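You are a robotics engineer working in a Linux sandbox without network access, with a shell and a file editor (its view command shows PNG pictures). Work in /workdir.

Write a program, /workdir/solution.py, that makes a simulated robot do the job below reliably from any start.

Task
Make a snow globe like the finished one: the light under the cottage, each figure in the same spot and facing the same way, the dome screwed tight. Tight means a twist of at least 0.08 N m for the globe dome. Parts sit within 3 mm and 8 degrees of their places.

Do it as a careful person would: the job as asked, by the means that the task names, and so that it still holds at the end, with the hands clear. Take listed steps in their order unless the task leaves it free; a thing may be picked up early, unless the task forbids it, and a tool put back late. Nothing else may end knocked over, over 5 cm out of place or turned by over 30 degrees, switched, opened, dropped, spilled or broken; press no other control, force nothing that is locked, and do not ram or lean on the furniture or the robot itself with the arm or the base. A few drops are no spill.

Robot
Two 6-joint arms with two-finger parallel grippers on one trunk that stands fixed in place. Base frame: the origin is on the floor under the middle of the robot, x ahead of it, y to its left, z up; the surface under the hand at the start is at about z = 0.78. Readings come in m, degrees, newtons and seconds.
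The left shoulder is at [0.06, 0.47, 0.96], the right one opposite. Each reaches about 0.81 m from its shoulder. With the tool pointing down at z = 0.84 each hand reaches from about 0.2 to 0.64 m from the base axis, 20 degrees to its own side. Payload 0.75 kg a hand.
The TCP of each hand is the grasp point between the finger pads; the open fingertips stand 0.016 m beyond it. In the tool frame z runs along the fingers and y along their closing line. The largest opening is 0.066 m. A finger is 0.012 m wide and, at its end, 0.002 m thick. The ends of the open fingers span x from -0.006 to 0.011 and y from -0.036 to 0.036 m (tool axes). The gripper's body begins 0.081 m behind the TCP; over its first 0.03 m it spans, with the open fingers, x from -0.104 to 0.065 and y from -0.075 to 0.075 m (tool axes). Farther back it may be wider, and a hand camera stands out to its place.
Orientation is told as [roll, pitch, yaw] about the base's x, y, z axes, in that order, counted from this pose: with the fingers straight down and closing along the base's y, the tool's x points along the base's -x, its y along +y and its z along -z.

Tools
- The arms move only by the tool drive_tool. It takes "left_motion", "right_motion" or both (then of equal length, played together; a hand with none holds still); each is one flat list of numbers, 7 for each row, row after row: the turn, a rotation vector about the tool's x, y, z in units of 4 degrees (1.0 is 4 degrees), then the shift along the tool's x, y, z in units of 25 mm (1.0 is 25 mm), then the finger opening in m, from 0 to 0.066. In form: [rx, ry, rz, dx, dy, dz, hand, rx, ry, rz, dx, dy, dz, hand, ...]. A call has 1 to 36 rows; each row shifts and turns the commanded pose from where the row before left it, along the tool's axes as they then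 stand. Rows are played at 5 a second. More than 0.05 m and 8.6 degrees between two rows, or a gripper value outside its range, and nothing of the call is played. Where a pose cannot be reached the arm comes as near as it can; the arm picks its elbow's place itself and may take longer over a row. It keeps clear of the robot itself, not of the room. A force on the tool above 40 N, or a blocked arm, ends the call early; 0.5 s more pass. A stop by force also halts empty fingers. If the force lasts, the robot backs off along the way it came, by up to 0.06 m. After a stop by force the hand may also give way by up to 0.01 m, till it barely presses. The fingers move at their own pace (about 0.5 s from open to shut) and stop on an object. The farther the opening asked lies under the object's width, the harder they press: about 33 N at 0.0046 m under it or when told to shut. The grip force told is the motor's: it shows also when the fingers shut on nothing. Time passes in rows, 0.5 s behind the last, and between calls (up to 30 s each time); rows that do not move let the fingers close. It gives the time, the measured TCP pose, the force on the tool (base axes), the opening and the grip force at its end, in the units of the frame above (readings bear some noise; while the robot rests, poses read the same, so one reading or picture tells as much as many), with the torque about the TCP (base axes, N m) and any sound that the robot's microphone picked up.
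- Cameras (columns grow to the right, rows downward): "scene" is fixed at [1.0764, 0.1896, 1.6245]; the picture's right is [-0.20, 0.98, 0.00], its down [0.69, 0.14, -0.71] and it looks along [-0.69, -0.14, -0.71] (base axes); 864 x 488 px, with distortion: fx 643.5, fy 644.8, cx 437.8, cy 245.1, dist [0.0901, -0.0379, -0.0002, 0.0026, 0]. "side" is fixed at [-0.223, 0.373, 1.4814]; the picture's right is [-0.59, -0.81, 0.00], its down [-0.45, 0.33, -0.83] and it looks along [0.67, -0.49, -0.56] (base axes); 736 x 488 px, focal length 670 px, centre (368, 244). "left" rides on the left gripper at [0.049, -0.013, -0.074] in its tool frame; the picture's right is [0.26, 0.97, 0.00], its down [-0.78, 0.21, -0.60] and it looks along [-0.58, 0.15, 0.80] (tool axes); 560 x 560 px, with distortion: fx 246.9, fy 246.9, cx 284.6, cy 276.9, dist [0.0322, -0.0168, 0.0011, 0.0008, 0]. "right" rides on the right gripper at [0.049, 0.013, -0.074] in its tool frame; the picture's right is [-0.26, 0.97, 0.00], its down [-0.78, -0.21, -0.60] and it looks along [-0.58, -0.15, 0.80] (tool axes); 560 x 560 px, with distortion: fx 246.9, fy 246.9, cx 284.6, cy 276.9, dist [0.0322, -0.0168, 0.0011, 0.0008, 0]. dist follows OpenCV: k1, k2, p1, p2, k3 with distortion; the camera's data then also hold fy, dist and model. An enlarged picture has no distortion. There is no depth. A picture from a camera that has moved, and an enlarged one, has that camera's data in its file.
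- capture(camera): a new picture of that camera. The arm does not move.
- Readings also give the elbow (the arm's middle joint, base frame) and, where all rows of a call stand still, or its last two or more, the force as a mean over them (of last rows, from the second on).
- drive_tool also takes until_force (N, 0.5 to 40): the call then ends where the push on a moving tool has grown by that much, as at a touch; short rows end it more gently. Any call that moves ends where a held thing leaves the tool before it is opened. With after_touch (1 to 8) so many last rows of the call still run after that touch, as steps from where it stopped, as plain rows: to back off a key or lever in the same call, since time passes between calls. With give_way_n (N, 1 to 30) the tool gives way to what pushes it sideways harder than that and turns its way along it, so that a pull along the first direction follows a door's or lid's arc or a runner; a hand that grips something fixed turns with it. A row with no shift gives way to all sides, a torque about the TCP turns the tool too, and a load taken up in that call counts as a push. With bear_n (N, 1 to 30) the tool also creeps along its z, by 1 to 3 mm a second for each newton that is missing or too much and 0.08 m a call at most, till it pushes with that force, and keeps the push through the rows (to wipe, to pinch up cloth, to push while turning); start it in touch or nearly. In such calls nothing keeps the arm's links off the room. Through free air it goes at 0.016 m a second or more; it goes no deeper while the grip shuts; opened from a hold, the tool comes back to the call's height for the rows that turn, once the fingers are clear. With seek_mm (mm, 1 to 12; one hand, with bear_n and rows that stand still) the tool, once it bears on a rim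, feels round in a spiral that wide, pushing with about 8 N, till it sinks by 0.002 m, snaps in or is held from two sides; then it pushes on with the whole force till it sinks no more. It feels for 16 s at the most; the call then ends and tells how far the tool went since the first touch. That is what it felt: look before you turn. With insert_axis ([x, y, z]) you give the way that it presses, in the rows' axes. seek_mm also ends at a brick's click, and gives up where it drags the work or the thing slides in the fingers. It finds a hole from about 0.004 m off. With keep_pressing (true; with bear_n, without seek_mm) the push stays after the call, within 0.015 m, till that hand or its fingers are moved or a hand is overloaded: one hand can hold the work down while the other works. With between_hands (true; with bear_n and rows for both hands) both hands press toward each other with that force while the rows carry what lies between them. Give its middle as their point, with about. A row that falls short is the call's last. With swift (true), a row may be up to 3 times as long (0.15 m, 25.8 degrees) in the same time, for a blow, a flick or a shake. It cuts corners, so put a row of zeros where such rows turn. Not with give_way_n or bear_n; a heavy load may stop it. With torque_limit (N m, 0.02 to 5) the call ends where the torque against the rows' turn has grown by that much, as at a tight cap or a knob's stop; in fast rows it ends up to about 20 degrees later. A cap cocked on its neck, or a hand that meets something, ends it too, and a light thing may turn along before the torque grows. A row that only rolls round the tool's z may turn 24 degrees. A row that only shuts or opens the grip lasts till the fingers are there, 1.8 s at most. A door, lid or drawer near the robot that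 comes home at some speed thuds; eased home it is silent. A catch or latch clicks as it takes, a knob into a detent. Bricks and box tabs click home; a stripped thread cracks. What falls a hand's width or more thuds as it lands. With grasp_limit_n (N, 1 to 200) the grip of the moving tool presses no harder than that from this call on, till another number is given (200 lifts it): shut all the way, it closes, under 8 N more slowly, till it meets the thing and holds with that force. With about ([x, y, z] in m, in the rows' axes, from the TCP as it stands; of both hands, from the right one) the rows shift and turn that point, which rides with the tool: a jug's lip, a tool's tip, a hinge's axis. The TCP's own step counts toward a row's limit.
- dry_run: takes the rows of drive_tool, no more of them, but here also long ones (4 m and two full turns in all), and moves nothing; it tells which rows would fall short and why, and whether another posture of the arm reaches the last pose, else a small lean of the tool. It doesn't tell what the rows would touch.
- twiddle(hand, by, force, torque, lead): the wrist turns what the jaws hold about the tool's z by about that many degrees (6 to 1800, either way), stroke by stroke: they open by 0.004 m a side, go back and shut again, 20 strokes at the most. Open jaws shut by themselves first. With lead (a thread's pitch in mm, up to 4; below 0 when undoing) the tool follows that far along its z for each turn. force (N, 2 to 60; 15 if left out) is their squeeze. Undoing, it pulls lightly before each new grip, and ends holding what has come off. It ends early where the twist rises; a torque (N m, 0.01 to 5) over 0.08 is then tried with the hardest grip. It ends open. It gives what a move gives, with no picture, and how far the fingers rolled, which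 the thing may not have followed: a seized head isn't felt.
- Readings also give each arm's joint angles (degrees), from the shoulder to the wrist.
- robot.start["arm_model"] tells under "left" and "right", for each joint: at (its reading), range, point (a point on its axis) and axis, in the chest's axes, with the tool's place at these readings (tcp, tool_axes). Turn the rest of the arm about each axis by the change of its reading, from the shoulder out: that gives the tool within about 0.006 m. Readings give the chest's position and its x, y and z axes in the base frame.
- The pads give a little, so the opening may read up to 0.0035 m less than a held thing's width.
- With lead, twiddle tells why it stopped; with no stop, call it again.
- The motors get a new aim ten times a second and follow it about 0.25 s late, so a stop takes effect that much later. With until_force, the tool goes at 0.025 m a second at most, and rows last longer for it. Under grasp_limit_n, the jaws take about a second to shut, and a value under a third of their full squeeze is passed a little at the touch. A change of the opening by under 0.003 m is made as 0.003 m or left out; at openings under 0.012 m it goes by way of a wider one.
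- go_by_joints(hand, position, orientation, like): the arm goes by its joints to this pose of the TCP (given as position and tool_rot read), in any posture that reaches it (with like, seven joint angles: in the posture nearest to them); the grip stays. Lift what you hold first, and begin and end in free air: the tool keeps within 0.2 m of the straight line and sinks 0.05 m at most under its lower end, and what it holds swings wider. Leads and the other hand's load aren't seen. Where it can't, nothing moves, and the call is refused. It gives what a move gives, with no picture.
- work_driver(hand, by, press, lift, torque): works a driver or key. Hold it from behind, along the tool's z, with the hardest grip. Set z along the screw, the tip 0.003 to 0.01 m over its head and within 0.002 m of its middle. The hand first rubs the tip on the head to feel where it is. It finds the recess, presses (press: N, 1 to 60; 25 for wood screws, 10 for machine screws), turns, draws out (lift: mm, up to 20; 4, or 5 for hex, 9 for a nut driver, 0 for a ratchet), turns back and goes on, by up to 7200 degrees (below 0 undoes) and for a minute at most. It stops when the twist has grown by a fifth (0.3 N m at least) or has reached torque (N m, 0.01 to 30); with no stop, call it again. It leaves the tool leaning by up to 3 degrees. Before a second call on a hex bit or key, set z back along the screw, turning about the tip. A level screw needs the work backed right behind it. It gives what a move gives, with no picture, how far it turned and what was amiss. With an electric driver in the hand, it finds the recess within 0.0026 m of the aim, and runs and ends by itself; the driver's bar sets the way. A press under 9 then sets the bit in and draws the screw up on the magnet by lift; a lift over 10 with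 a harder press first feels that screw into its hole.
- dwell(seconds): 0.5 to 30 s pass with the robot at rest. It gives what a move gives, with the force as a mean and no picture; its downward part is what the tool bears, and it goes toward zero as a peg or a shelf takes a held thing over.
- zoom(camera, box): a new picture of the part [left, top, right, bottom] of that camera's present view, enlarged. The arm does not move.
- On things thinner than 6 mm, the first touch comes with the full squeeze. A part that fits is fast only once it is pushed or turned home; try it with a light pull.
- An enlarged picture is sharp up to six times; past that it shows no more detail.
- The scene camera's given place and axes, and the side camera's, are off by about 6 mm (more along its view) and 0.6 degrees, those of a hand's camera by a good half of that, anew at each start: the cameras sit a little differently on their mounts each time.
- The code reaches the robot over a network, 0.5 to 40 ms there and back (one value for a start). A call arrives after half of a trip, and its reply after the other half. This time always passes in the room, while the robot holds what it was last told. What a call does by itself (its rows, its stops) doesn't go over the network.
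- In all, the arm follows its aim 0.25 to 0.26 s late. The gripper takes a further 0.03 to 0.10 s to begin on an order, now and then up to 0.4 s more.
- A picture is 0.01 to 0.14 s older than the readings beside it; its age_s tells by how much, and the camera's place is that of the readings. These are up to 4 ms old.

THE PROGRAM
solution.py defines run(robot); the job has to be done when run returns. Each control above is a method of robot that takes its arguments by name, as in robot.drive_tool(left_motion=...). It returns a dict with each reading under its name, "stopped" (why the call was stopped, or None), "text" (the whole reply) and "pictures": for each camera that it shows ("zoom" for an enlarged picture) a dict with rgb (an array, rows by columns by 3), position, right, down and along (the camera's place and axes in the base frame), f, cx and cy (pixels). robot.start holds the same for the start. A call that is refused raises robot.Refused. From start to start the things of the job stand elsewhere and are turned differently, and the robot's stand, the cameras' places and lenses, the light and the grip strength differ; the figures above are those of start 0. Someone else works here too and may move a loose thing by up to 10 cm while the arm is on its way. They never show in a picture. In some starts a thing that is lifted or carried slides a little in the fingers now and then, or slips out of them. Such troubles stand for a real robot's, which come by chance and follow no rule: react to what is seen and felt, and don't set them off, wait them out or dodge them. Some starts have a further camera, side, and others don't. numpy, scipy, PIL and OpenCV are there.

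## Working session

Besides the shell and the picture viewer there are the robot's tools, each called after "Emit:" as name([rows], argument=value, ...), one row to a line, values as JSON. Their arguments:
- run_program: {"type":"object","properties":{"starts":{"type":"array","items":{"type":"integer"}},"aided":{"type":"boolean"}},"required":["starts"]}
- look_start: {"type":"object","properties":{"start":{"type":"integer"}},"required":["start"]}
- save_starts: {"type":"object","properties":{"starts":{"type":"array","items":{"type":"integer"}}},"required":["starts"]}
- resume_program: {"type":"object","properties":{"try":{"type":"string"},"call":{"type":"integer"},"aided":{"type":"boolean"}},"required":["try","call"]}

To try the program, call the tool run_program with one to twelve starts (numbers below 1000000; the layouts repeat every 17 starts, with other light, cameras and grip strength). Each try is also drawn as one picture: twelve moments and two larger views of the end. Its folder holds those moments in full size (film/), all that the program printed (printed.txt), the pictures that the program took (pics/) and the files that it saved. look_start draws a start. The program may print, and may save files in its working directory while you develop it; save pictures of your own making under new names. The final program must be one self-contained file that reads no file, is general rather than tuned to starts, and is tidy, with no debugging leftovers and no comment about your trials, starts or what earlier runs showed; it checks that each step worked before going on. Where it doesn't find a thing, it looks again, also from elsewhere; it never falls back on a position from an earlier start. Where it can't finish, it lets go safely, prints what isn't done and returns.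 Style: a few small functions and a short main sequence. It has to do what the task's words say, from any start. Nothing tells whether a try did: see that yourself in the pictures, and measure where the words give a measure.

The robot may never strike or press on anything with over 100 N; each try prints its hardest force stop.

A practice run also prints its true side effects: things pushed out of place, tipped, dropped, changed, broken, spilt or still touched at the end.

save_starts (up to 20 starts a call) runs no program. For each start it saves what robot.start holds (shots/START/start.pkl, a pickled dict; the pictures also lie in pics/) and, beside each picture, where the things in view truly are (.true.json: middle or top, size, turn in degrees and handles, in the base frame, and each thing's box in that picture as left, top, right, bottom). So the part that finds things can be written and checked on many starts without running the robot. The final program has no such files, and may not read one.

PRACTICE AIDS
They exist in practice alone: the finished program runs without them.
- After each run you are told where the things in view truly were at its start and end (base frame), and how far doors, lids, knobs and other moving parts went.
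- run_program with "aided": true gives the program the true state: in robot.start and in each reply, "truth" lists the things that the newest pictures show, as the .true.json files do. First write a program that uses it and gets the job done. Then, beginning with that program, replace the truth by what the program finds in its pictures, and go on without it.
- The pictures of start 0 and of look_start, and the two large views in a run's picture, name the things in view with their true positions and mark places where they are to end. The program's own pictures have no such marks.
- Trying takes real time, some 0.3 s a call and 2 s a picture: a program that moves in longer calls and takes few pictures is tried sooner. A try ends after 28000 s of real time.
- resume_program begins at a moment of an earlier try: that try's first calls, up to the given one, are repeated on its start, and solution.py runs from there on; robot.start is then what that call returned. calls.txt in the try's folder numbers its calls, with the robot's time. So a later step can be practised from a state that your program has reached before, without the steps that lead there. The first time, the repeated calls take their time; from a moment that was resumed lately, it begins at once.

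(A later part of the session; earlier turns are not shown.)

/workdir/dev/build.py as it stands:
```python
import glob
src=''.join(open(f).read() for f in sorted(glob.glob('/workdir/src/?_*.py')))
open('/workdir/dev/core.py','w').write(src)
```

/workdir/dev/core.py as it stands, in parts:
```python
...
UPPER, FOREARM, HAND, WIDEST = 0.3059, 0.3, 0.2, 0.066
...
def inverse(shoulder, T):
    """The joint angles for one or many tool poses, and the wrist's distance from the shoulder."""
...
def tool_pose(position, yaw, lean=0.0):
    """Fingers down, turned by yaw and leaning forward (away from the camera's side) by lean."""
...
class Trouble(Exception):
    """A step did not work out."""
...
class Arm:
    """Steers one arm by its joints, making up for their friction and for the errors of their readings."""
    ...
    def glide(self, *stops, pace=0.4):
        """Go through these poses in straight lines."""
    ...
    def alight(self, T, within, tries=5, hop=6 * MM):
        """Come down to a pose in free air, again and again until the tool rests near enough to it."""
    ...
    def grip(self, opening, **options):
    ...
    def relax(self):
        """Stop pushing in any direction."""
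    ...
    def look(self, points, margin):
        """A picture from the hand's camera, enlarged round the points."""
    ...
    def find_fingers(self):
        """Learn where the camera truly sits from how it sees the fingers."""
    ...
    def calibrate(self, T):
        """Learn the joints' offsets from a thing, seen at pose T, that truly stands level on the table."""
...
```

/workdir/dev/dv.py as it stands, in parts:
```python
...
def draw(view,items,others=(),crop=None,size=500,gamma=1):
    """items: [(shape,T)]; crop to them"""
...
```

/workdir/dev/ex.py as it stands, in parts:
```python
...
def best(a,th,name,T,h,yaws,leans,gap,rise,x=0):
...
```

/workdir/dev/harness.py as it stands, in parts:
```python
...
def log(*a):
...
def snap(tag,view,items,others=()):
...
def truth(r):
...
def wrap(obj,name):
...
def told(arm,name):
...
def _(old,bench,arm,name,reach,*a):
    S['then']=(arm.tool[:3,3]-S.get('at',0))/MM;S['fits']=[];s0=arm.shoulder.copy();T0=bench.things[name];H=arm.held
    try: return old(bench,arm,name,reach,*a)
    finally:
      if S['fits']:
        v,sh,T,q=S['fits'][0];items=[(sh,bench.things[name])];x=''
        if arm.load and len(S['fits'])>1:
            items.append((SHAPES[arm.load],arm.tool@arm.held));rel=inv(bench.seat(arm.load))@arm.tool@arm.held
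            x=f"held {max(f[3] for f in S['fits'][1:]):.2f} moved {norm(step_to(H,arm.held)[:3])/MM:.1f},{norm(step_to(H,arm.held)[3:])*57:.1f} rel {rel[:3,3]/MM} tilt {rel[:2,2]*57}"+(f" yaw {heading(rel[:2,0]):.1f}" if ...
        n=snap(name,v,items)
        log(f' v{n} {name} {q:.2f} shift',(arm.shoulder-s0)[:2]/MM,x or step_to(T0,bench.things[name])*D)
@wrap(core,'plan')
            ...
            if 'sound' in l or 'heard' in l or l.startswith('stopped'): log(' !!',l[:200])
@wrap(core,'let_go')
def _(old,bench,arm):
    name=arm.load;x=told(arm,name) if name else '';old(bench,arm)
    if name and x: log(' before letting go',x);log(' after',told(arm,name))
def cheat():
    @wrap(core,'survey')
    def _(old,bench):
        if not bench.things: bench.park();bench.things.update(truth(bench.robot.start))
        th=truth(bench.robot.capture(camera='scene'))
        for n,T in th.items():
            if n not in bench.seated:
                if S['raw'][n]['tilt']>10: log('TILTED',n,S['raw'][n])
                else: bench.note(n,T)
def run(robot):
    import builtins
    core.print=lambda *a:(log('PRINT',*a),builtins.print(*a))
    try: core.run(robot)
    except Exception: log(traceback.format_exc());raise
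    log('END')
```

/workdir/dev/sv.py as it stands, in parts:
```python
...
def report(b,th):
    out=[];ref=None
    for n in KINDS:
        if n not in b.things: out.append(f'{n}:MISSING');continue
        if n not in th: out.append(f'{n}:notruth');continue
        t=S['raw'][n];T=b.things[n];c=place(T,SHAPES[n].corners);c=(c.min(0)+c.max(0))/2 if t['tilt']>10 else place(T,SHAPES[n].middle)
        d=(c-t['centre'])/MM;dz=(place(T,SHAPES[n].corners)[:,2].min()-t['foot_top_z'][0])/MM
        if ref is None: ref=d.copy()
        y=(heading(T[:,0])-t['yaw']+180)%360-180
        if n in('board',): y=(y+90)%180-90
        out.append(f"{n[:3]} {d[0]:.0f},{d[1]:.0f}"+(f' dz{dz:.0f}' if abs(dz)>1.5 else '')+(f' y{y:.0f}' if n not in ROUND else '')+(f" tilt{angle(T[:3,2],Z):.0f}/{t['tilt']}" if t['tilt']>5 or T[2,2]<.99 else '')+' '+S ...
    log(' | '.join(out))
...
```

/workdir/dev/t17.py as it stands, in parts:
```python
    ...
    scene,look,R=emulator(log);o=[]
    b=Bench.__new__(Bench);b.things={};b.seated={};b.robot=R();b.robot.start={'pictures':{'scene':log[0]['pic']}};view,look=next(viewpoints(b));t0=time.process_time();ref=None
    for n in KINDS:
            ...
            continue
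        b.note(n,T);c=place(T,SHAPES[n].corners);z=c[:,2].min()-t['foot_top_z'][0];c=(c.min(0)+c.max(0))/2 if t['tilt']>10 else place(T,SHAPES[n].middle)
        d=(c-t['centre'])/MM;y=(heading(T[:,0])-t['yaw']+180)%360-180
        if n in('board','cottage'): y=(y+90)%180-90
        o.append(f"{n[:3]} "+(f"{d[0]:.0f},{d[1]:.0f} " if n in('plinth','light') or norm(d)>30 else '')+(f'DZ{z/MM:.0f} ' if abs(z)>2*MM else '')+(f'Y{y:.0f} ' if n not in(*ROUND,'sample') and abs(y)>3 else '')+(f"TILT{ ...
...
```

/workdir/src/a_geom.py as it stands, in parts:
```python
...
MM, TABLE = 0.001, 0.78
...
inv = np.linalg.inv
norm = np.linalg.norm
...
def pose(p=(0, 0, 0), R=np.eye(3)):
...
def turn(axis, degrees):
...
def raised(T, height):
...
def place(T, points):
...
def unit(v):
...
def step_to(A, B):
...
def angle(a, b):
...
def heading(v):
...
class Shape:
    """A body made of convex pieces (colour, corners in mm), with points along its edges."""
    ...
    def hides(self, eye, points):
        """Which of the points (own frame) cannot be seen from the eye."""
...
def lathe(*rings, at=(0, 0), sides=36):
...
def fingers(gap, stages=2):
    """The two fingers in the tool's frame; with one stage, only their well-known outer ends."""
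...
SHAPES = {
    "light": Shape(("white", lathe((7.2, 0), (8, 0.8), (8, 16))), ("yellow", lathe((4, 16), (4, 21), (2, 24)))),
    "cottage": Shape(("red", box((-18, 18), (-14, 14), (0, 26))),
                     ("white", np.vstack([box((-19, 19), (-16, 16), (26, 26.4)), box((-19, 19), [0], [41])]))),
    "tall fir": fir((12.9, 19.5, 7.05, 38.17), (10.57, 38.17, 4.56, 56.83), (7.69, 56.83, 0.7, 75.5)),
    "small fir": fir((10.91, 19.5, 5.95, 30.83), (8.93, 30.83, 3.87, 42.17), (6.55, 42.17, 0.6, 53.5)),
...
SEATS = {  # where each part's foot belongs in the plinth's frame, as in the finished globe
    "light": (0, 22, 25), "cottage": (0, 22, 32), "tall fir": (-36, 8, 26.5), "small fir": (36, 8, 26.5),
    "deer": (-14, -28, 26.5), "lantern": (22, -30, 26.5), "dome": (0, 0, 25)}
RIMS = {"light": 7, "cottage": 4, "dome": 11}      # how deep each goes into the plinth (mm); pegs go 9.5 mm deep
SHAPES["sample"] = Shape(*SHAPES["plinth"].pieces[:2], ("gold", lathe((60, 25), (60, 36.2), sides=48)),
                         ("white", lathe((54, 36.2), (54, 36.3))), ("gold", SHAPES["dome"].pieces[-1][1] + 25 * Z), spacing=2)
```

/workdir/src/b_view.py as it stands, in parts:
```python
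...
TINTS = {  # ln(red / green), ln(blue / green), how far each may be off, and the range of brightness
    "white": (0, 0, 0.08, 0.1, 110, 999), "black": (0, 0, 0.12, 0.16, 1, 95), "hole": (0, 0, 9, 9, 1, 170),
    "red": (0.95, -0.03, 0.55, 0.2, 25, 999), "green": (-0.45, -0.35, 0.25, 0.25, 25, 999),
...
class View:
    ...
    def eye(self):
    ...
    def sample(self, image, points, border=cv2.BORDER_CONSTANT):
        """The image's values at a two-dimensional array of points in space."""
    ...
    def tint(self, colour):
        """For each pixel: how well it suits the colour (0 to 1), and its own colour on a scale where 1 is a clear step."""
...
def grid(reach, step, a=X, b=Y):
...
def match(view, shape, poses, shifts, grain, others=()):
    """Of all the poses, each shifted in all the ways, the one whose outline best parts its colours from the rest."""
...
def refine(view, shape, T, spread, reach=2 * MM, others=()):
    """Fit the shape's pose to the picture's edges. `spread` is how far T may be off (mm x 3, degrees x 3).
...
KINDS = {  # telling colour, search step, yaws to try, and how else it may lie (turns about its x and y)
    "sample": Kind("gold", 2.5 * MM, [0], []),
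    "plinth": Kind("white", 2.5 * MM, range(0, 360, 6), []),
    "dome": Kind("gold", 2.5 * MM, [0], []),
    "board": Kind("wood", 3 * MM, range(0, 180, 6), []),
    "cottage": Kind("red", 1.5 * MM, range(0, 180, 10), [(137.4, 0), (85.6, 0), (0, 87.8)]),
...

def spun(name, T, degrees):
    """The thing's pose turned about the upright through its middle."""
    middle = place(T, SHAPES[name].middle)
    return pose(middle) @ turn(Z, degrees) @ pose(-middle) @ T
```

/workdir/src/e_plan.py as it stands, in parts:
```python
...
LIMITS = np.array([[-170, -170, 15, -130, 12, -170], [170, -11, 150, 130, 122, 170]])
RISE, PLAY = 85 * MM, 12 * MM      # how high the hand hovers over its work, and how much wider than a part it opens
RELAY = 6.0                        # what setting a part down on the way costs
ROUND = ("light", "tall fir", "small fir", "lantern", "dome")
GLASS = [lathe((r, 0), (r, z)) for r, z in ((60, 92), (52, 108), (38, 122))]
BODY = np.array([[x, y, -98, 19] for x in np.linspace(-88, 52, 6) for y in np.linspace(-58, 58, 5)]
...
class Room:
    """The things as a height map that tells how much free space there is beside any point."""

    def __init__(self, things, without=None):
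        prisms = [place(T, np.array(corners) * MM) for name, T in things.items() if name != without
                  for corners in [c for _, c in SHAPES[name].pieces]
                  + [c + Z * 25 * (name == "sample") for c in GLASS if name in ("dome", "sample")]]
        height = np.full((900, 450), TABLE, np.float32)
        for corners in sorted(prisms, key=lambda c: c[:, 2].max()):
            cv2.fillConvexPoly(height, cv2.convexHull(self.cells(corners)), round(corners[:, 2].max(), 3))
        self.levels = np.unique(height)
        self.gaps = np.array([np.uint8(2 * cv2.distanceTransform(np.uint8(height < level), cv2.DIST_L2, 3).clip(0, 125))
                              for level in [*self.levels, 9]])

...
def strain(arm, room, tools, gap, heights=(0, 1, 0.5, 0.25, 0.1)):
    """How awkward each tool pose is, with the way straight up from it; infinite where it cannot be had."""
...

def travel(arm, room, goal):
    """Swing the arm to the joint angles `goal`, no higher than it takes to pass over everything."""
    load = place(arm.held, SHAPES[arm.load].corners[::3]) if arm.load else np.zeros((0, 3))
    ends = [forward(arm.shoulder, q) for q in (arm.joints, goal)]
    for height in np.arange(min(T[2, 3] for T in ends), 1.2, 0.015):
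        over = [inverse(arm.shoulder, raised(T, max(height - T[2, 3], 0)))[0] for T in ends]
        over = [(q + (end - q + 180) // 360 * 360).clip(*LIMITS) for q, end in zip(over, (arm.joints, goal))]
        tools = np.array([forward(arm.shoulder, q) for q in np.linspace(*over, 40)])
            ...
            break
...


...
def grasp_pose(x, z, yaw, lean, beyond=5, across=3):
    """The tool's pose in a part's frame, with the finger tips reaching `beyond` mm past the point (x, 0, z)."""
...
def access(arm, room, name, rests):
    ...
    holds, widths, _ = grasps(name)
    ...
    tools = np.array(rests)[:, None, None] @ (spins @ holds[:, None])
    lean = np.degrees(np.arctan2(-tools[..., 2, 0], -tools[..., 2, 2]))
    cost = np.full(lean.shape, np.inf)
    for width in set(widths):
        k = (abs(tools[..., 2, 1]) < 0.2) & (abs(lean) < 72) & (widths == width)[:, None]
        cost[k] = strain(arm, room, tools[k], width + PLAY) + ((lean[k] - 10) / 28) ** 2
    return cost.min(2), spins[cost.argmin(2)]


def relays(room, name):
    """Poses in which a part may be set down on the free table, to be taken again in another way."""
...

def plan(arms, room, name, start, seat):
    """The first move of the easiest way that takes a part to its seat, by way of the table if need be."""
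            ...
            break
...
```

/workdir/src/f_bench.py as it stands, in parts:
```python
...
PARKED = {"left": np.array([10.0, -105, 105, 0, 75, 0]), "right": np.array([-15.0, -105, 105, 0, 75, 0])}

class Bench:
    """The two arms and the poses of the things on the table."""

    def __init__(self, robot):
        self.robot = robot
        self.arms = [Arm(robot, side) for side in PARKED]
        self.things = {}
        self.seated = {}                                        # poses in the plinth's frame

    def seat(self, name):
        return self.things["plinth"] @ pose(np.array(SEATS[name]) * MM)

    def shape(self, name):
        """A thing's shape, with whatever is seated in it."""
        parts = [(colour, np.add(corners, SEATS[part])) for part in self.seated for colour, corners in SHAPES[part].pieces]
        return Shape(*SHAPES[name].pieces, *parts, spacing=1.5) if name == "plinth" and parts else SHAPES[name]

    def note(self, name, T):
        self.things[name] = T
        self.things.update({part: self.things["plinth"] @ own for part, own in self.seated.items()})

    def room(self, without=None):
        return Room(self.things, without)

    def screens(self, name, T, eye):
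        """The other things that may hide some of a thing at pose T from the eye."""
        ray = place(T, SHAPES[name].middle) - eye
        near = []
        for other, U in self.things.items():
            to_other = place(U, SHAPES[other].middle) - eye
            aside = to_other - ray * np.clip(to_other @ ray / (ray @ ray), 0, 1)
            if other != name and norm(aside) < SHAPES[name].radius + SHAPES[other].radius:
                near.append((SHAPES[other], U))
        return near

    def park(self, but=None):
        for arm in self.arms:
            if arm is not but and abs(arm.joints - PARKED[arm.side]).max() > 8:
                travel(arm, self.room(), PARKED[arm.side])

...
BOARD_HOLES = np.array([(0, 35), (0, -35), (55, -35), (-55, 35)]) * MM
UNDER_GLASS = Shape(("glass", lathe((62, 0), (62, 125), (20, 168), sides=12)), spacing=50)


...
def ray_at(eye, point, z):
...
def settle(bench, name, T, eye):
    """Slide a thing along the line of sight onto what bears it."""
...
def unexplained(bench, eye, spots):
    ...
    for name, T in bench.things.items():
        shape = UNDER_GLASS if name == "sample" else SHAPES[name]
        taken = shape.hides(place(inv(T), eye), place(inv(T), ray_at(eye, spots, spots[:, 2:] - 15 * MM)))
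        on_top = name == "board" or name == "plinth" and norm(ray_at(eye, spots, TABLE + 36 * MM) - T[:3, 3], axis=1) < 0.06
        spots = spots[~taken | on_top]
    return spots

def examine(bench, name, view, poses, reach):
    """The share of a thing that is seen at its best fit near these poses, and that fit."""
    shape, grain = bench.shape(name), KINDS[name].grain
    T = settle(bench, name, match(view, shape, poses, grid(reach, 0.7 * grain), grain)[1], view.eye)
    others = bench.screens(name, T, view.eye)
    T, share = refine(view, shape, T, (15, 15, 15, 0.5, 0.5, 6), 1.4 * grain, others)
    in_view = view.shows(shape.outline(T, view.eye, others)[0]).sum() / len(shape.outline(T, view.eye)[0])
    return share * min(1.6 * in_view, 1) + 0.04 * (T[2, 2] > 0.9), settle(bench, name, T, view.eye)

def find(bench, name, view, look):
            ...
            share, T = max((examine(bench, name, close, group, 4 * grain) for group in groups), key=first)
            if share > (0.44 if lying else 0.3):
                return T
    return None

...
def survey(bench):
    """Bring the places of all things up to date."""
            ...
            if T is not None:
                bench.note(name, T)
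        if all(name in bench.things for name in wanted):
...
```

View /workdir/dev/m1.png

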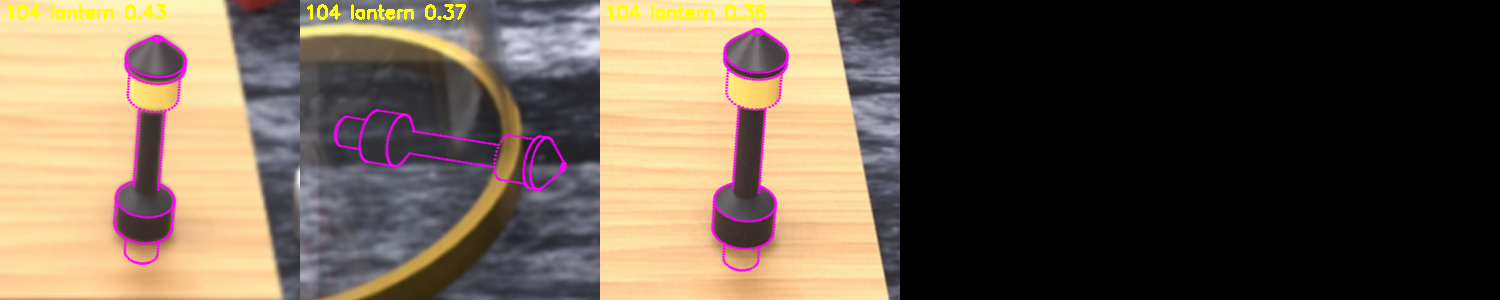

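```bash
cd /workdir && python3 - <<'E'
def sub(p,*pairs):
    s=open(p).read()
    for a,b in pairs:
        assert a in s,(p,a);s=s.replace(a,b)
    open(p,'w').write(s)
sub('src/a_geom.py',('''SHAPES["sample"] = Shape(*SHAPES["plinth"].pieces[:2], ("gold", lathe((60, 25), (60, 36.2), sides=48)),
                         ("white", lathe((54, 36.2), (54, 36.3))), ("gold", SHAPES["dome"].pieces[-1][1] + 25 * Z), spacing=2)
''','''SHAPES["sample"] = Shape(*SHAPES["plinth"].pieces[:3], ("gold", SHAPES["dome"].pieces[-1][1] + 25 * Z), spacing=2)
'''))
sub('src/b_view.py',('"black": (0, 0, 0.12, 0.16, 1, 95)','"black": (0.04, -0.03, 0.18, 0.2, 1, 110)'),
('''def spun(name, T''','''def facing(view, T):
    """The cottage's pose, turned round if the long wall in view shows that the window is on its other side."""
    for U in (T, T @ turn(Z, 180)):
        window = place(U, np.array([7, -14, 14]) * MM + grid(4 * MM, MM, X, Z))
        if unit(window[0] - view.eye) @ U[:3, 1] > 0.22:
            yellow, red = (view.sample(view.tint(colour), window[None])[..., 0].mean() for colour in ("yellow", "red"))
            if yellow > 0.25 or red > 0.6:
                return U if yellow > 0.25 else U @ turn(Z, 180)
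    return T


def spun(name, T'''))
sub('src/e_plan.py',('RISE, PLAY = 85 * MM','RISE, PLAY = 100 * MM'),
('''    def __init__(self, things, without=None):
        prisms = [place(T, np.array(corners) * MM) for name, T in things.items() if name != without
                  for corners in [c for _, c in SHAPES[name].pieces]
                  + [c + Z * 25 * (name == "sample") for c in GLASS if name in ("dome", "sample")]]
''','''    def __init__(self, bodies):
        prisms = [place(T, np.array(corners) * MM) for shape, T in bodies for _, corners in shape.pieces]
'''),
('GLASS = [lathe((r, 0), (r, z)) for r, z in ((60, 92), (52, 108), (38, 122))]','GLASS = Shape(*[("glass", lathe((r, 0), (r, z), sides=18)) for r, z in ((61, 92), (52, 108), (38, 122))], spacing=99)'),
('''def plan(arms''','''def easiest(arm, room, goals):
    """Of these poses for the held part, the one that the arm brings it to most easily, or None."""
    spins = [turn(Z, a) for a in (range(0, 360, 15) if arm.load in ROUND else [0])]
    goals = np.array([goal @ spin for goal in goals for spin in spins])
    tools = goals @ inv(arm.held)
    cost = strain(arm, room, tools, arm.gap + PLAY) + lean_cost(tools)
    return goals[cost.argmin()] if np.isfinite(cost.min()) else None


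def plan(arms'''),
('''    lean = np.degrees(np.arctan2(-tools[..., 2, 0], -tools[..., 2, 2]))
    cost = np.full(lean.shape, np.inf)
    for width in set(widths):
        k = (abs(tools[..., 2, 1]) < 0.2) & (abs(lean) < 72) & (widths == width)[:, None]
        cost[k] = strain(arm, room, tools[k], width + PLAY) + ((lean[k] - 10) / 28) ** 2
''','''    cost = lean_cost(tools)
    for width in set(widths):
        k = np.isfinite(cost) & (widths == width)[:, None]
        cost[k] += strain(arm, room, tools[k], width + PLAY)
'''),
('''def travel(arm''','''def lean_cost(tools):
    """How far from its best lean each tool pose is; infinite where it lies too flat."""
    lean = np.degrees(np.arctan2(-tools[..., 2, 0], -tools[..., 2, 2]))
    return np.where((abs(tools[..., 2, 1]) < 0.25) & (abs(lean) < 72), ((lean - 10) / 28) ** 2, np.inf)


def travel(arm'''))
s=open('src/f_bench.py').read()
a,b=s.index('class Bench:'),s.index('    def park(')
s=s[:a]+'''class Bench:
    """The two arms, and the shapes and poses of the things on the table."""

    def __init__(self, robot):
        self.robot = robot
        self.arms = [Arm(robot, side) for side in PARKED]
        self.shapes, self.things, self.seated = dict(SHAPES), {}, []

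    def seat(self, name):
        return self.things["plinth"] @ pose(np.array(SEATS[name]) * MM)

    def take_in(self, name):
        """Count a part as seated; from now on it belongs to the plinth's shape."""
        pieces = [(colour, np.add(corners, SEATS[name])) for colour, corners in SHAPES[name].pieces]
        self.shapes["plinth"] = Shape(*self.shapes["plinth"].pieces, *pieces, spacing=1.5)
        self.things.pop(name, None)
        self.seated.append(name)

    def room(self, without=None):
        things = {name: T for name, T in self.things.items() if name != without}
        domed = {"dome": 0, "sample": 25 * MM, **({"plinth": 25 * MM} if "dome" in self.seated else {})}
        return Room([(self.shapes[name], T) for name, T in things.items()]
                    + [(GLASS, T @ pose(domed[name] * Z)) for name, T in things.items() if name in domed])

    def screens(self, name, T, eye):
        """The other things that may hide some of a thing at pose T from the eye."""
        ray, near = place(T, self.shapes[name].middle) - eye, []
        for other, U in self.things.items():
            to_other = place(U, self.shapes[other].middle) - eye
            aside = to_other - ray * np.clip(to_other @ ray / (ray @ ray), 0, 1)
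            if other != name and norm(aside) < self.shapes[name].radius + self.shapes[other].radius:
                near.append((self.shapes[other], U))
        return near

'''+s[b:]
s=s.replace('bench.shape(name)','bench.shapes[name]').replace('''shape = UNDER_GLASS if name == "sample" else SHAPES[name]
        taken = shape.hides(place(inv(T), eye), place(inv(T), ray_at(eye, spots, spots[:, 2:] - 15 * MM)))
        on_top = name == "board" or name == "plinth" and norm(ray_at(eye, spots, TABLE + 36 * MM) - T[:3, 3], axis=1) < 0.06
        spots = spots[~taken | on_top]
''','''hides = lambda shape, U: shape.hides(place(inv(U), eye), place(inv(U), ray_at(eye, spots, spots[:, 2:] - 15 * MM)))
        taken = hides(SHAPES[name], T) & (name != "board")
        if name == "sample":
            taken |= hides(GLASS, raised(T, 25 * MM))
        if name == "plinth":
            taken &= norm(ray_at(eye, spots, TABLE + 36 * MM) - T[:3, 3], axis=1) > 0.06
            for part in bench.seated:
                taken |= hides(SHAPES[part], bench.seat(part))
        spots = spots[~taken]
''').replace('''UNDER_GLASS = Shape(("glass", lathe((62, 0), (62, 125), (20, 168), sides=12)), spacing=50)\n''','')
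s=s.replace('''            if share > (0.44 if lying else 0.3):
                return T
''','''            if share > (0.44 if lying else 0.28):
                return facing(close, T) if name == "cottage" else T
''').replace("bench.note(name, T)","bench.things[name] = T")
s=s.replace('''    def park(self, but=None):
        for arm in self.arms:
            if arm is not but and abs''','''    def park(self):
        for arm in self.arms:
            if abs''')
open('src/f_bench.py','w').write(s)
sub('dev/t17.py',('b.seated={};','b.seated=[];b.shapes=SHAPES;'),('b.note(n,T);','b.things[n]=T;'),("if n in('board','cottage')","if n in('board',)"))
E
cat > src/g_skills.py <<'E'


# ---------------------------------------------------------------- close looks

def sight(bench, arm, name, reach, spread=(5, 5, 2, 0.8, 0.8, 4)):
    """Fit a resting thing in the hand's camera, and bring the arm's reckoning into line with it."""
    shape, grain, T = bench.shapes[name], KINDS[name].grain, bench.things[name]
    view = arm.look(np.vstack([place(U, s.corners) for s, U in [(shape, T), *arm.screens()[1:]]]), reach + 4 * MM)
    others = arm.screens() + bench.screens(name, T, view.eye)
    poses = [spun(name, T, a) for a in ((0, -4, 4, -8, 8) if reach > 10 * MM else [0])]
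    found = match(view, shape, poses, grid(reach, min(grain, reach / 4)), grain, others)[1]
    found, share = refine(view, shape, found, spread, 1.4 * grain, others)
    if share < 0.25:
        del bench.things[name]
        raise Trouble(f"the {name} is not where it was")
    if arm.load:
        check_hold(arm, view, [(fingers(arm.gap), arm.tool), (shape, found)])
    camera = inv(arm.tool) @ view.frame
    if name == "cottage":
        found = facing(view, found)
    if name in ("plinth", "board") and share > 0.5:
        found = arm.calibrate(found)
    slip = (T - found)[:3, 3] * [1, 1, 0]
    if norm(slip) < 15 * MM or not arm.ready:
        arm.shoulder += slip
        found = pose(slip) @ found
    bench.things[name] = found
    view.frame = arm.tool @ camera
    if T[:3, 0] @ found[:3, 0] < 0:
        raise Trouble(f"the {name} faces the other way")
    return view


def check_hold(arm, view, others):
    """Fit the held part anew, as it may have slid or turned between the fingers."""
    shape, tool = SHAPES[arm.load], arm.tool
    T, pad = tool @ arm.held, tool @ pose(np.array([3, 0, 11]) * MM)
    poses = [pad @ turn(Y, a) @ inv(pad) @ T for a in range(-24, 25, 4)]
    slid = match(view, shape, poses, grid(10 * MM, MM, tool[:3, 0], tool[:3, 2]), MM, others)[1]
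    ray = unit(place(T, shape.middle) - view.eye)
    starts = [pose(d * MM * ray) @ U for U in (T, slid) for d in (0, -3, 3)]
    fits = [refine(view, shape, U, (2, 2, 2, 3, 3, 3), 1.5 * MM, others) for U in starts]
    moved = lambda U: norm(place(U, shape.corners) - place(T, shape.corners), axis=1).max()
    found, share = max(fits, key=lambda fit: fit[1] - min(12 * moved(fit[0]), 0.08))
    if share < 0.15:
        raise Trouble(f"the {arm.load} is not seen between the fingers")
    arm.held = inv(tool) @ (facing(view, found) if arm.load == "cottage" else found)


def is_home(name, T, seat):
    """Whether a part at pose T sits in its seat."""
    off = inv(seat) @ T
    return norm(off[:3, 3]) < 2 * MM and angle(off[:3, 2], Z) < 4 and (name in ROUND or angle(off[:3, 0], X) < 6)


def check_seat(bench, arm, name):
    """See whether a part that was let go sits in its place."""
    view, seat = sight(bench, arm, "plinth", 6 * MM), bench.seat(name)
    others = arm.screens() + [(bench.shapes["plinth"], bench.things["plinth"])]
    T, share = refine(view, SHAPES[name], seat, (2, 2, 2, 3, 3, 3), 1.5 * MM, others)
    if share < 0.3 or not is_home(name, facing(view, T) if name == "cottage" else T, seat):
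        raise Trouble(f"the {name} does not sit in its place")


def prepare(bench, arm):
    """Before an arm's first job, calibrate its camera and joints over a big, flat thing."""
    name = "board" if arm.side == "left" and "board" in bench.things else "plinth"
    centre = place(bench.things[name], SHAPES[name].middle)
    tools = np.array([tool_pose(centre + 0.12 * Z, heading(centre - arm.shoulder), lean) for lean in range(12, 50, 4)])
    cost = strain(arm, bench.room(), tools, WIDEST, [0]) + 0.1 * np.arange(len(tools))
    travel(arm, bench.room(), inverse(arm.shoulder, tools[cost.argmin()])[0].clip(*LIMITS))
    arm.find_fingers()
    sight(bench, arm, name, 50 * MM, (15, 15, 15, 5, 5, 5))
    sight(bench, arm, name, 8 * MM, (5, 5, 5, 2, 2, 4))
    arm.ready = True


# ---------------------------------------------------------------- moving parts

SQUEEZE = 20


def hover(bench, arm, T):
    travel(arm, bench.room(), inverse(arm.shoulder, raised(T, RISE))[0].clip(*LIMITS))


def pick(bench, name, move):
    """Take a part with the planned grasp and lift it."""
    arm = move.arm
    target = lambda height: raised(bench.things[name], height) @ move.grasp
    bench.things[name] = move.start
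    arm.opening = min(move.width + 30 * MM, WIDEST)
    hover(bench, arm, target(0))
    sight(bench, arm, name, 22 * MM)
    arm.opening = move.width + PLAY
    arm.glide(target(RISE))
    arm.alight(target(15 * MM), 2 * MM, tries=2)
    sight(bench, arm, name, 4 * MM)
    arm.alight(target(0), MM, tries=4, hop=5 * MM)
    arm.grip(0, grasp_limit_n=SQUEEZE)
    T = bench.things.pop(name)
    if not -5 * MM < arm.gap - move.width < 3 * MM:
        raise Trouble(f"the fingers did not close on the {name}")
    arm.load, arm.held = name, inv(arm.tool) @ T
    arm.glide(raised(arm.tool, 14 * MM), pace=0.08)
    arm.glide(raised(arm.tool, RISE - 14 * MM), pace=0.3)


def let_go(arm):
    """Open the fingers a little and lift them clear."""
    arm.relax()
    arm.load = None
    arm.grip(arm.gap + PLAY + MM)
    arm.glide(raised(arm.tool, 20 * MM), pace=0.2)


def set_down(bench, arm, goal):
    """Stand or lay the held part on the table."""
    target = lambda height: raised(goal, height) @ inv(arm.held)
    hover(bench, arm, target(0))
    arm.alight(target(14 * MM), 2 * MM, tries=2)
    check_hold(arm, arm.look(place(arm.tool @ arm.held, SHAPES[arm.load].corners), 10 * MM), arm.screens()[:1])
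    arm.alight(target(6 * MM), 2 * MM, tries=1)
    arm.glide(target(-5 * MM), pace=0.05)
    bench.things[arm.load] = goal
    let_go(arm)
    arm.glide(raised(arm.tool, RISE - 20 * MM))


def insert(bench, arm, goal):
    """Put the held part into its place on the plinth, pecking until it goes in."""
    name, rim, spin = arm.load, RIMS.get(arm.load, 9.5) * MM, inv(bench.seat(arm.load)) @ goal
    target = lambda height: raised(bench.seat(name), height) @ spin @ inv(arm.held)
    height = lambda: (inv(bench.seat(name)) @ arm.tool @ arm.held)[2, 3]
    hover(bench, arm, target(0))
    sight(bench, arm, "plinth", 25 * MM)
    if angle(arm.tool[:3, 1], target(0)[:3, 1]) > 45:
        raise Trouble(f"the {name} is held the wrong way round")
    for above in (RISE - 10 * MM, 45 * MM, rim + 6 * MM)[name != "dome":]:
        arm.alight(target(above), 1.5 * MM, tries=2)
        sight(bench, arm, "plinth", 4 * MM)
    for _ in range(14):
        arm.alight(target(rim + 2.5 * MM), 0.7 * MM, tries=3, hop=4 * MM)
        arm.glide(target(rim - 7 * MM), pace=0.08)
        sight(bench, arm, "plinth", 4 * MM)
        if height() < rim - 2 * MM:
            break
    else:
        raise Trouble(f"the {name} does not go into its place")
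    if name != "dome":
        arm.glide(raised(arm.tool, -height() - 4 * MM), pace=0.08)
    let_go(arm)
    arm.grip(min(arm.opening + 20 * MM, WIDEST) if name in ("cottage", "dome") else arm.opening)
    if name != "dome":
        check_seat(bench, arm, name)
    bench.take_in(name)
    arm.glide(raised(arm.tool, RISE - 20 * MM))


def recover(bench, arm):
    """After trouble, get the hand clear, with what it holds if that is still there."""
    if arm.load is None or arm.gap < 3 * MM or "left the tool" in (arm.reply["stopped"] or ""):
        arm.load = None
        arm.grip(arm.opening or arm.gap + PLAY)
    arm.glide(raised(arm.tool, np.clip(TABLE + 0.26 - arm.tool[2, 3], 0, RISE)), pace=0.3)


# ---------------------------------------------------------------- screwing the dome

PITCH, TWIST_STEP = 4 * MM, 12


def stroke(bench, height):
    """The arm, the grasp on the dome's knob and the range of yaws that give the longest turn."""
    room, knob, options = bench.room("plinth"), raised(bench.seat("dome"), height), []
    for arm, lean in itertools.product(bench.arms, (0, 6, 12, 18, 24, 30)):
        grasp = grasp_pose(0, 127, 0, lean, across=0)
        yaws = heading(knob[:3, 3] - arm.shoulder) - heading(knob[:, 0]) + np.arange(150, -151, -TWIST_STEP)
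        tools = np.array([knob @ turn(Z, yaw) @ grasp for yaw in yaws])
        yaws = yaws[np.isfinite(strain(arm, room, tools, 42 * MM, (0, 0.2)))]
        yaws = max(np.split(yaws, np.flatnonzero(np.diff(yaws) < -1.5 * TWIST_STEP) + 1), key=len)
        options.append((min(len(yaws), 12) - lean / 4 + len(yaws) / 100, arm, grasp, yaws))
    return max(options, key=first)[1:]


def screw(bench):
    """Turn the dome down in strokes until the plinth follows it, which takes well over the twist that is asked."""
    height = 6.5 * MM
    arm, grasp, yaws = stroke(bench, height)
    if len(yaws) < 4:
        raise Trouble("neither hand can turn the dome")
    if not arm.ready:
        prepare(bench, arm)
    start = heading(bench.things["plinth"][:, 0])
    target = lambda yaw, above=0: pose(bench.seat("dome")[:3, 3] + (height + above) * Z) @ turn(Z, start + yaw) @ grasp
    arm.opening = 50 * MM
    travel(arm, bench.room(), inverse(arm.shoulder, target(yaws[0], 20 * MM))[0])
    sight(bench, arm, "plinth", 25 * MM)
    for _ in range(1000 // TWIST_STEP // (len(yaws) - 1) + 1):
        arm.alight(target(yaws[0]), 1.2 * MM, tries=3)
        sight(bench, arm, "plinth", 5 * MM)
        arm.alight(target(yaws[0]), 1.2 * MM, tries=2)
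        arm.grip(0, grasp_limit_n=SQUEEZE)
        if abs(arm.gap - 25 * MM) > 4 * MM:
            raise Trouble("the fingers did not close on the dome's knob")
        before, twists = bench.things["plinth"], []
        for yaw in yaws[1:]:
            height = max(height - PITCH * TWIST_STEP / 360, 0)
            arm.glide(target(yaw, -3 * MM), pace=0.5)
            twists.append(-arm.tool[:3, 2] @ arm.reply[arm.side + "_torque"])
            if height < 2.5 * MM or twists[-1] - np.median(twists) > 0.06:
                sight(bench, arm, "plinth", 11 * MM, (5, 5, 2, 1, 1, 10))
                if angle(before[:3, 0], bench.things["plinth"][:3, 0]) > 5:
                    let_go(arm)
                    return
        arm.relax()
        arm.grip(50 * MM)
        arm.glide(*[target(yaw, 2 * MM) for yaw in yaws[::-1]], pace=1)
    raise Trouble("the dome does not get tight")
E
cat > src/h_main.py <<'E'


# ---------------------------------------------------------------- the job

ORDER = ["light", "cottage", "deer", "small fir", "lantern", "tall fir", "dome"]


def bring(bench, name, attempt):
    """Make one move towards getting a part into its place."""
    arm = next((arm for arm in bench.arms if arm.load), None)
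    for needed in ["plinth"] + [name] * (arm is None):
        if needed not in bench.things:
            raise Trouble(f"the {needed} is nowhere to be seen")
    if arm:
        goal = easiest(arm, bench.room(), [bench.seat(name)]) if attempt % 3 else None
        final = goal is not None
        goal = goal if final else easiest(arm, bench.room(), relays(bench.room(), name))
    else:
        move = plan(bench.arms, bench.room(name), name, bench.things[name], bench.seat(name))
        arm, goal, final = move.arm, move.goal, move.final
    try:
        if not arm.load:
            spin = inv(bench.seat(name)) @ goal
            if not arm.ready:
                prepare(bench, arm)
            pick(bench, name, move)
            goal = bench.seat(name) @ spin if final else goal
        (insert if final else set_down)(bench, arm, goal)
    except Trouble:
        recover(bench, arm)
        raise


def run(robot):
    bench = Bench(robot)
    for name in ORDER:
        for attempt in range(7):
            if name not in bench.seated:
                try:
                    survey(bench)
                    bring(bench, name, attempt)
                except Trouble as trouble:
                    print(trouble)
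        if name not in bench.seated:
            return
    screw(bench)
    bench.park()
E
python3 dev/build.py; cd dev;export OMP_NUM_THREADS=1 OPENBLAS_NUM_THREADS=1; rm -f m1.png m2.png; python3 t17.py 102 103 104 105 106 107 > /tmp/a.txt 2>&1 & python3 t17.py 108 110 113 114 116 117 118 >/tmp/b.txt 2>&1; wait; cat /tmp/a.txt /tmp/b.txt | sed -E 's/ \| (pli|dom|boa|tal|sma|dee|lig) [-0-9, ]+\([0-9,]+\)//g'; cat t13.py
```

```text
102 17s sam 48(51,16) | cot 99(97,35) | lan 71(86,38)
103 17s sam 28,-16 48(52,51) | cot 94(88,28) | lan 72(77,25)
104 18s sam 39,312 51(53,49) | pli -29,-325 Y-124 42(44,20) | cot 99(98,84) | lan 64(73,73)
105 17s sam 27,333 55(57,49) | pli -45,-319 Y-24 41(44,24) | cot 98(96,84) | lan 78(86,79)
106 16s sam -15,376 54(60,53) | pli 14,-364 Y-99 41(49,20) | cot 99(98,77) | lan 78(89,81)
107 16s sam 18,301 55(57,53) | pli -26,-345 Y112 44(46,24) | cot 98(94,61) | lan 68(81,80)
108 20s sam 52(56,15) | cot 100(98,40) | lan 76(91,35)
110 18s sam 33(34,33) | cot 87(89,30) | lan 85(86,28)
113 20s sam 48(50,50) | cot 100(96,34) | lan 86(82,32)
114 19s sam 39(39,38) | cot 94(93,30) | lan 80(89,24)
116 16s sam 47(49,49) | cot 98(97,30) | lan 70(73,34)
117 20s sam 49(56,55) | cot DZ11 94(79,33) | lan 87(82,32)
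118 21s sam -18,24 47(52,52) | cot DZ11 Y179 92(76,34) | lan 67(69,33)
import sys,time,types,json,glob,pickle
from core import *
from data import *
np.set_printoptions(precision=2,suppress=True,linewidth=170)
def layout(k):
    th={}
    for f in glob.glob(f'../shots/{k}/pics/*.true.json'):
        j=json.load(open(f));j=j if isinstance(j,list) else j.get('things',j)
        for t in j:
            if t['name'] in NAMES:
                T=truth_pose(t)
                if t['tilt']>60: T=resting(NAMES[t['name']],np.array(t['centre'][:2]),t['foot_top_z'][0],(137.4,0),t['yaw'])
                th[NAMES[t['name']]]=T
    return th
if __name__=='__main__':
  arms=[types.SimpleNamespace(side=s,shoulder=np.array([.06,y,1.0])) for s,y in(('L',.47),('R',-.47))]
  st=pickle.load(open('../shots/0/start.pkl','rb'))
  for a,s in zip(arms,('left','right')): a.shoulder=Arm(types.SimpleNamespace(start=st),s).shoulder
  for k in map(int,sys.argv[1:]):
    th=layout(k);out=[];t0=time.time()
    if len(th)<10: print(k,'missing',set(SHAPES)-set(th));continue
    for name in ('light','cottage','deer','small fir','lantern','tall fir','dome'):
        s=name+':'
        for step in range(5):
            try: m=plan(arms,Room(th,name),name,th[name],th['plinth']@pose(np.array(SEATS[name])*MM))
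            except Trouble: s+='FAIL';break
            l=[np.degrees(np.arctan2(-T[2,0],-T[2,2])) for T in(m.start@m.grasp,m.goal@m.grasp)]
            s+=f'{m.arm.side}{l[0]:.0f}'+(f'>{l[1]:.0f}' if abs(l[0]-l[1])>2 else '')+('*' if m.width!=GRIPS[name][0][1]*MM else '')+' ';th[name]=m.goal
            if m.final: break
        out.append(s)
    print(k,round(time.time()-t0,1),*out)
```

```bash
cd /workdir && cat > dev/ed.py <<'E'
def sub(p,*pairs):
    p='/workdir/'+p;s=open(p).read()
    for a,b in pairs:
        assert a in s,(p,a);s=s.replace(a,b)
    open(p,'w').write(s)
def cut(p,a,b,new):
    p='/workdir/'+p;s=open(p).read();i=s.index(a);j=s.index(b,i) if b else len(s)
    open(p,'w').write(s[:i]+new+s[j:])
E
cd dev; python3 - <<'E'
from ed import *
sub('src/a_geom.py',('''SHAPES["sample"] = Shape(*SHAPES["plinth"].pieces[:3], ("gold", SHAPES["dome"].pieces[-1][1] + 25 * Z), spacing=2)
''','''SHAPES["sample"] = Shape(*SHAPES["plinth"].pieces[:2], ("gold", lathe((60, 25), (60, 36.2), sides=48)),
                         ("white", lathe((54, 36.2), (54, 36.3))), ("gold", SHAPES["dome"].pieces[-1][1] + 25 * Z), spacing=2)
'''))
sub('src/f_bench.py',('''    T = settle(bench, name, match(view, shape, poses, grid(reach, 0.7 * grain), grain)[1], view.eye)
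''','''    colours, T = match(view, shape, poses, grid(reach, 0.7 * grain), grain)
    T = settle(bench, name, T, view.eye)
'''),("return share * min(1.6 * in_view, 1) +","return share * min(1.6 * in_view, 1) * min(colours / 0.35, 1) +"))
sub('dev/t13.py',("    if len(th)<10: print(k,'missing',set(SHAPES)-set(th));continue\n","    th.setdefault('sample',th['dome']@pose()) if False else None\n    b=Bench.__new__(Bench);b.things=th;b.shapes=SHAPES;b.seated=[]\n    if 'sample' not in th: th['sample']=pose(th['dome'][:3,3]-[0,.175,0])\n    if len(th)<10: print(k,'missing',set(SHAPES)-set(th));continue\n"),("Room(th,name)","b.room(name)"))
sub('dev/t13.py',("        out.append(s)\n","        out.append(s)\n    b.arms=arms;th.pop('dome');a,g,y=stroke(b,.0065);out.append(f'screw {a.side} lean {angle(g[:3,2],-Z):.0f} sweep {12*len(y)-12}')\n"))
E
python3 build.py; export OMP_NUM_THREADS=1 OPENBLAS_NUM_THREADS=1; rm -f m1.png m2.png; (python3 t17.py 102 103 104 105 106 107; python3 t13.py $(seq 0 16)) > /tmp/a.txt 2>&1 & python3 t17.py 108 110 113 114 116 117 118 >/tmp/b.txt 2>&1; wait; cat /tmp/b.txt /tmp/a.txt | sed -E 's/ \| (pli|dom|boa|tal|sma|dee|lig|cot|lan) [-0-9, ]*[5-9][0-9]\([0-9,]+\)//g'
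```

```text
108 18s sam 57(59,9) | cot 100(98,40)
110 16s sam 33(34,34)
113 18s sam 56(58,58) | cot 100(96,26)
114 18s sam 43(43,43)
116 16s sam 48(49,49)
117 21s sam 59(65,65) | cot DZ11 94(79,33)
118 22s sam -18,25 50(53,52) | cot DZ11 Y179 92(76,34)
102 16s sam 54(57,11)
103 16s sam 28,-16 50(52,42)
104 15s sam 55(56,41)
105 15s sam 55(56,45) | boa 100(98,45)
106 15s sam 56(58,30)
107 15s sam 55(57,56)
0 2.2 light:R10  cottage:R-0  deer:R20  small fir:L10 R20  lantern:R40  tall fir:R40  dome:R20  screw R lean 0 sweep 300
1 2.0 light:R10  cottage:R10  deer:R10  small fir:L20 R10  lantern:R20  tall fir:R10  dome:R10  screw R lean 0 sweep 300
2 2.6 light:L10 R10  cottage:R20  deer:R10  small fir:R10  lantern:R20  tall fir:R-0  dome:R10  screw R lean 0 sweep 300
3 3.0 light:R10  cottage:L20 R20  deer:R10  small fir:R20  lantern:R20  tall fir:L20 R20  dome:R10  screw R lean 0 sweep 300
4 0.8 light:R10  cottage:R40  deer:R10  small fir:R10  lantern:R20  tall fir:R20  dome:R10  screw R lean 0 sweep 300
5 3.6 light:R20  cottage:L20 R10  deer:L10 R10  small fir:L30  lantern:L10 R20  tall fir:R20  dome:R20  screw R lean 0 sweep 300
6 1.6 light:R10  cottage:R10  deer:L40  small fir:L20  lantern:L40  tall fir:L30  dome:R10  screw R lean 0 sweep 300
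7 1.7 light:L30  cottage:R30  deer:R10  small fir:L20 R20  lantern:R40  tall fir:L40  dome:R10  screw R lean 0 sweep 300
8 7.3 light:R20  cottage:L20 R20  deer:L40  small fir:R20  lantern:L10 R20  tall fir:L40  dome:R20  screw R lean 18 sweep 132
9 4.5 light:L10 R10  cottage:L10 R10  deer:L30  small fir:R10  lantern:L10 R20  tall fir:L30  dome:R10  screw R lean 0 sweep 300
10 0.9 light:L40  cottage:R20  deer:R10  small fir:R10  lantern:R30  tall fir:R30  dome:R10  screw R lean 0 sweep 300
11 1.4 light:L10  cottage:L20*  deer:L10  small fir:L20  lantern:L10  tall fir:L20  dome:R10  screw R lean 0 sweep 300
12 1.9 light:R10  cottage:R10  deer:L10 R10  small fir:R20  lantern:R40  tall fir:R30  dome:R20  screw R lean 0 sweep 300
13 2.8 light:R30  cottage:R40  deer:R10  small fir:L20 R20  lantern:R40  tall fir:R-0  dome:R10  screw R lean 0 sweep 300
14 4.3 light:L30  cottage:L10 L30  deer:R10  small fir:R10  lantern:R40  tall fir:R20  dome:R10  screw R lean 0 sweep 300
15 2.8 light:R20  cottage:L-7>44 R56>-30  deer:R10  small fir:R10  lantern:R30  tall fir:R20  dome:R10  screw R lean 0 sweep 300
16 2.3 light:L10  cottage:FAIL deer:L20  small fir:L10  lantern:L20  tall fir:L30  dome:R10  screw R lean 0 sweep 300
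```

```bash
cd /workdir/dev && python3 - <<'E'
from ed import *
sub('src/e_plan.py',('RISE, PLAY = 100 * MM','RISE, PLAY = 85 * MM'))
sub('src/g_skills.py',('''    travel(arm, bench.room(), inverse(arm.shoulder, raised(T, RISE))[0].clip(*LIMITS))''','''    travel(arm, bench.room(), inverse(arm.shoulder, raised(T, RISE + 20 * MM * (arm.load == "dome")))[0].clip(*LIMITS))'''),
('(RISE - 10 * MM, 45 * MM','(RISE + 5 * MM, 45 * MM'))
cut('dev/harness.py',"@wrap(core,'let_go')","def run(robot)",'''@wrap(core,'let_go')
def _(old,arm):
    name=arm.load;x=told(arm,name) if name else '';old(arm)
    if name and x: log(' before letting go',x);log(' after',told(arm,name))
@wrap(core,'check_seat')
def _(old,bench,arm,name):
    try: old(bench,arm,name)
    finally:
        v,sh,T,q=S['fits'][-1]
        if sh is SHAPES[name]: o=inv(bench.seat(name))@T;log(f' v{snap("seat"+name,v,[(sh,T)])} SEAT {name} {q:.2f}',o[:3,3]/MM,f'tilt {angle(o[:3,2],Z):.1f} yaw {heading(o[:,0]):.1f}')
@wrap(core,'find')
def _(old,bench,name,view,look):
    S['ex']=[];T=old(bench,name,view,look);best=max([e for e in S['ex'] if e[0] is not view] or S['ex'] or [None],key=lambda e:e and e[1])
    if best: N[0]+=1;cv2.imwrite(f'v{N[0]:03d}_find{name.replace(" ","")}.jpg',draw(best[0],[(bench.shapes[name],best[2])],size=400))
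    x=f"{name[:3]} {'MISS' if T is None else ''}{best[1]*100 if best else 0:.0f}"
    if T is not None: x+=f' {T[0,3]:.3f},{T[1,3]:.3f},{(T[2,3]-TABLE)/MM:.0f}'+(f' y{heading(T[:,0]):.0f}' if name not in ROUND else '')+(f' tilt{angle(T[:3,2],Z):.0f}' if T[2,2]<.99 else '')
    S['found'].append(x);return T
@wrap(core,'examine')
def _(old,bench,name,view,*a): r=old(bench,name,view,*a);S['ex'].append((view,*r));return r
@wrap(core,'survey')
def _(old,bench):
    S['found']=[]
    try: old(bench)
    finally:
        if S['found']: log('SURVEY',f'v{N[0]}',' | '.join(S['found']))
@wrap(core.Arm,'glide')
def _(old,arm,*a,**k):
    old(arm,*a,**k)
    if k.get('pace')==.5: S.setdefault('tw',[]).append(round(float(-arm.tool[:3,2]@arm.reply[arm.side+'_torque'])*100))
    elif S.get('tw'): log(' twists',S['tw'],'Fz',arm.reply[arm.side+'_ft_force'][2]);S['tw']=[]
def final(robot):
    r=robot.capture(camera='scene');th=truth(r)
    if 'plinth' not in th: return
    o=[]
    for n in ORDER:
        if n in th:
            t=S['raw'][n];p=place(inv(th['plinth']),np.array(t['centre']))/MM-SEATS[n]-SHAPES[n].middle/MM;y=(t['yaw']-S['raw']['plinth']['yaw']+180)%360-180
            o.append(n[:3]+(' ok' if norm(p)<2.2 and t['tilt']<4 and (n in ROUND or abs(y)<4) else f" BAD {p} yaw {y:.0f} tilt {t['tilt']}"))
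    log('FINAL',*o,'plinth',S['raw']['plinth']['centre'][:2],S['raw']['plinth']['yaw'])
''')
sub('dev/harness.py',("    log('END')","    final(robot);log('END')"),("T0=bench.things[name];H=arm.held","T0=bench.things[name];H=arm.held;T1=lambda:bench.things.get(name,S['fits'][0][2])"),("items=[(sh,bench.things[name])]","items=[(sh,T1())]"),("step_to(T0,bench.things[name])","step_to(T0,T1())"),("if arm.load and len(S['fits'])>1:","if arm.load and len(S['fits'])>1 and 'plinth' in bench.things:"))
E
python3 build.py; cd ..; cat > solution.py <<'E'
import sys
sys.path.insert(0,'/workdir/dev')
import harness
run=harness.run
E
```

```text
(no output)
```

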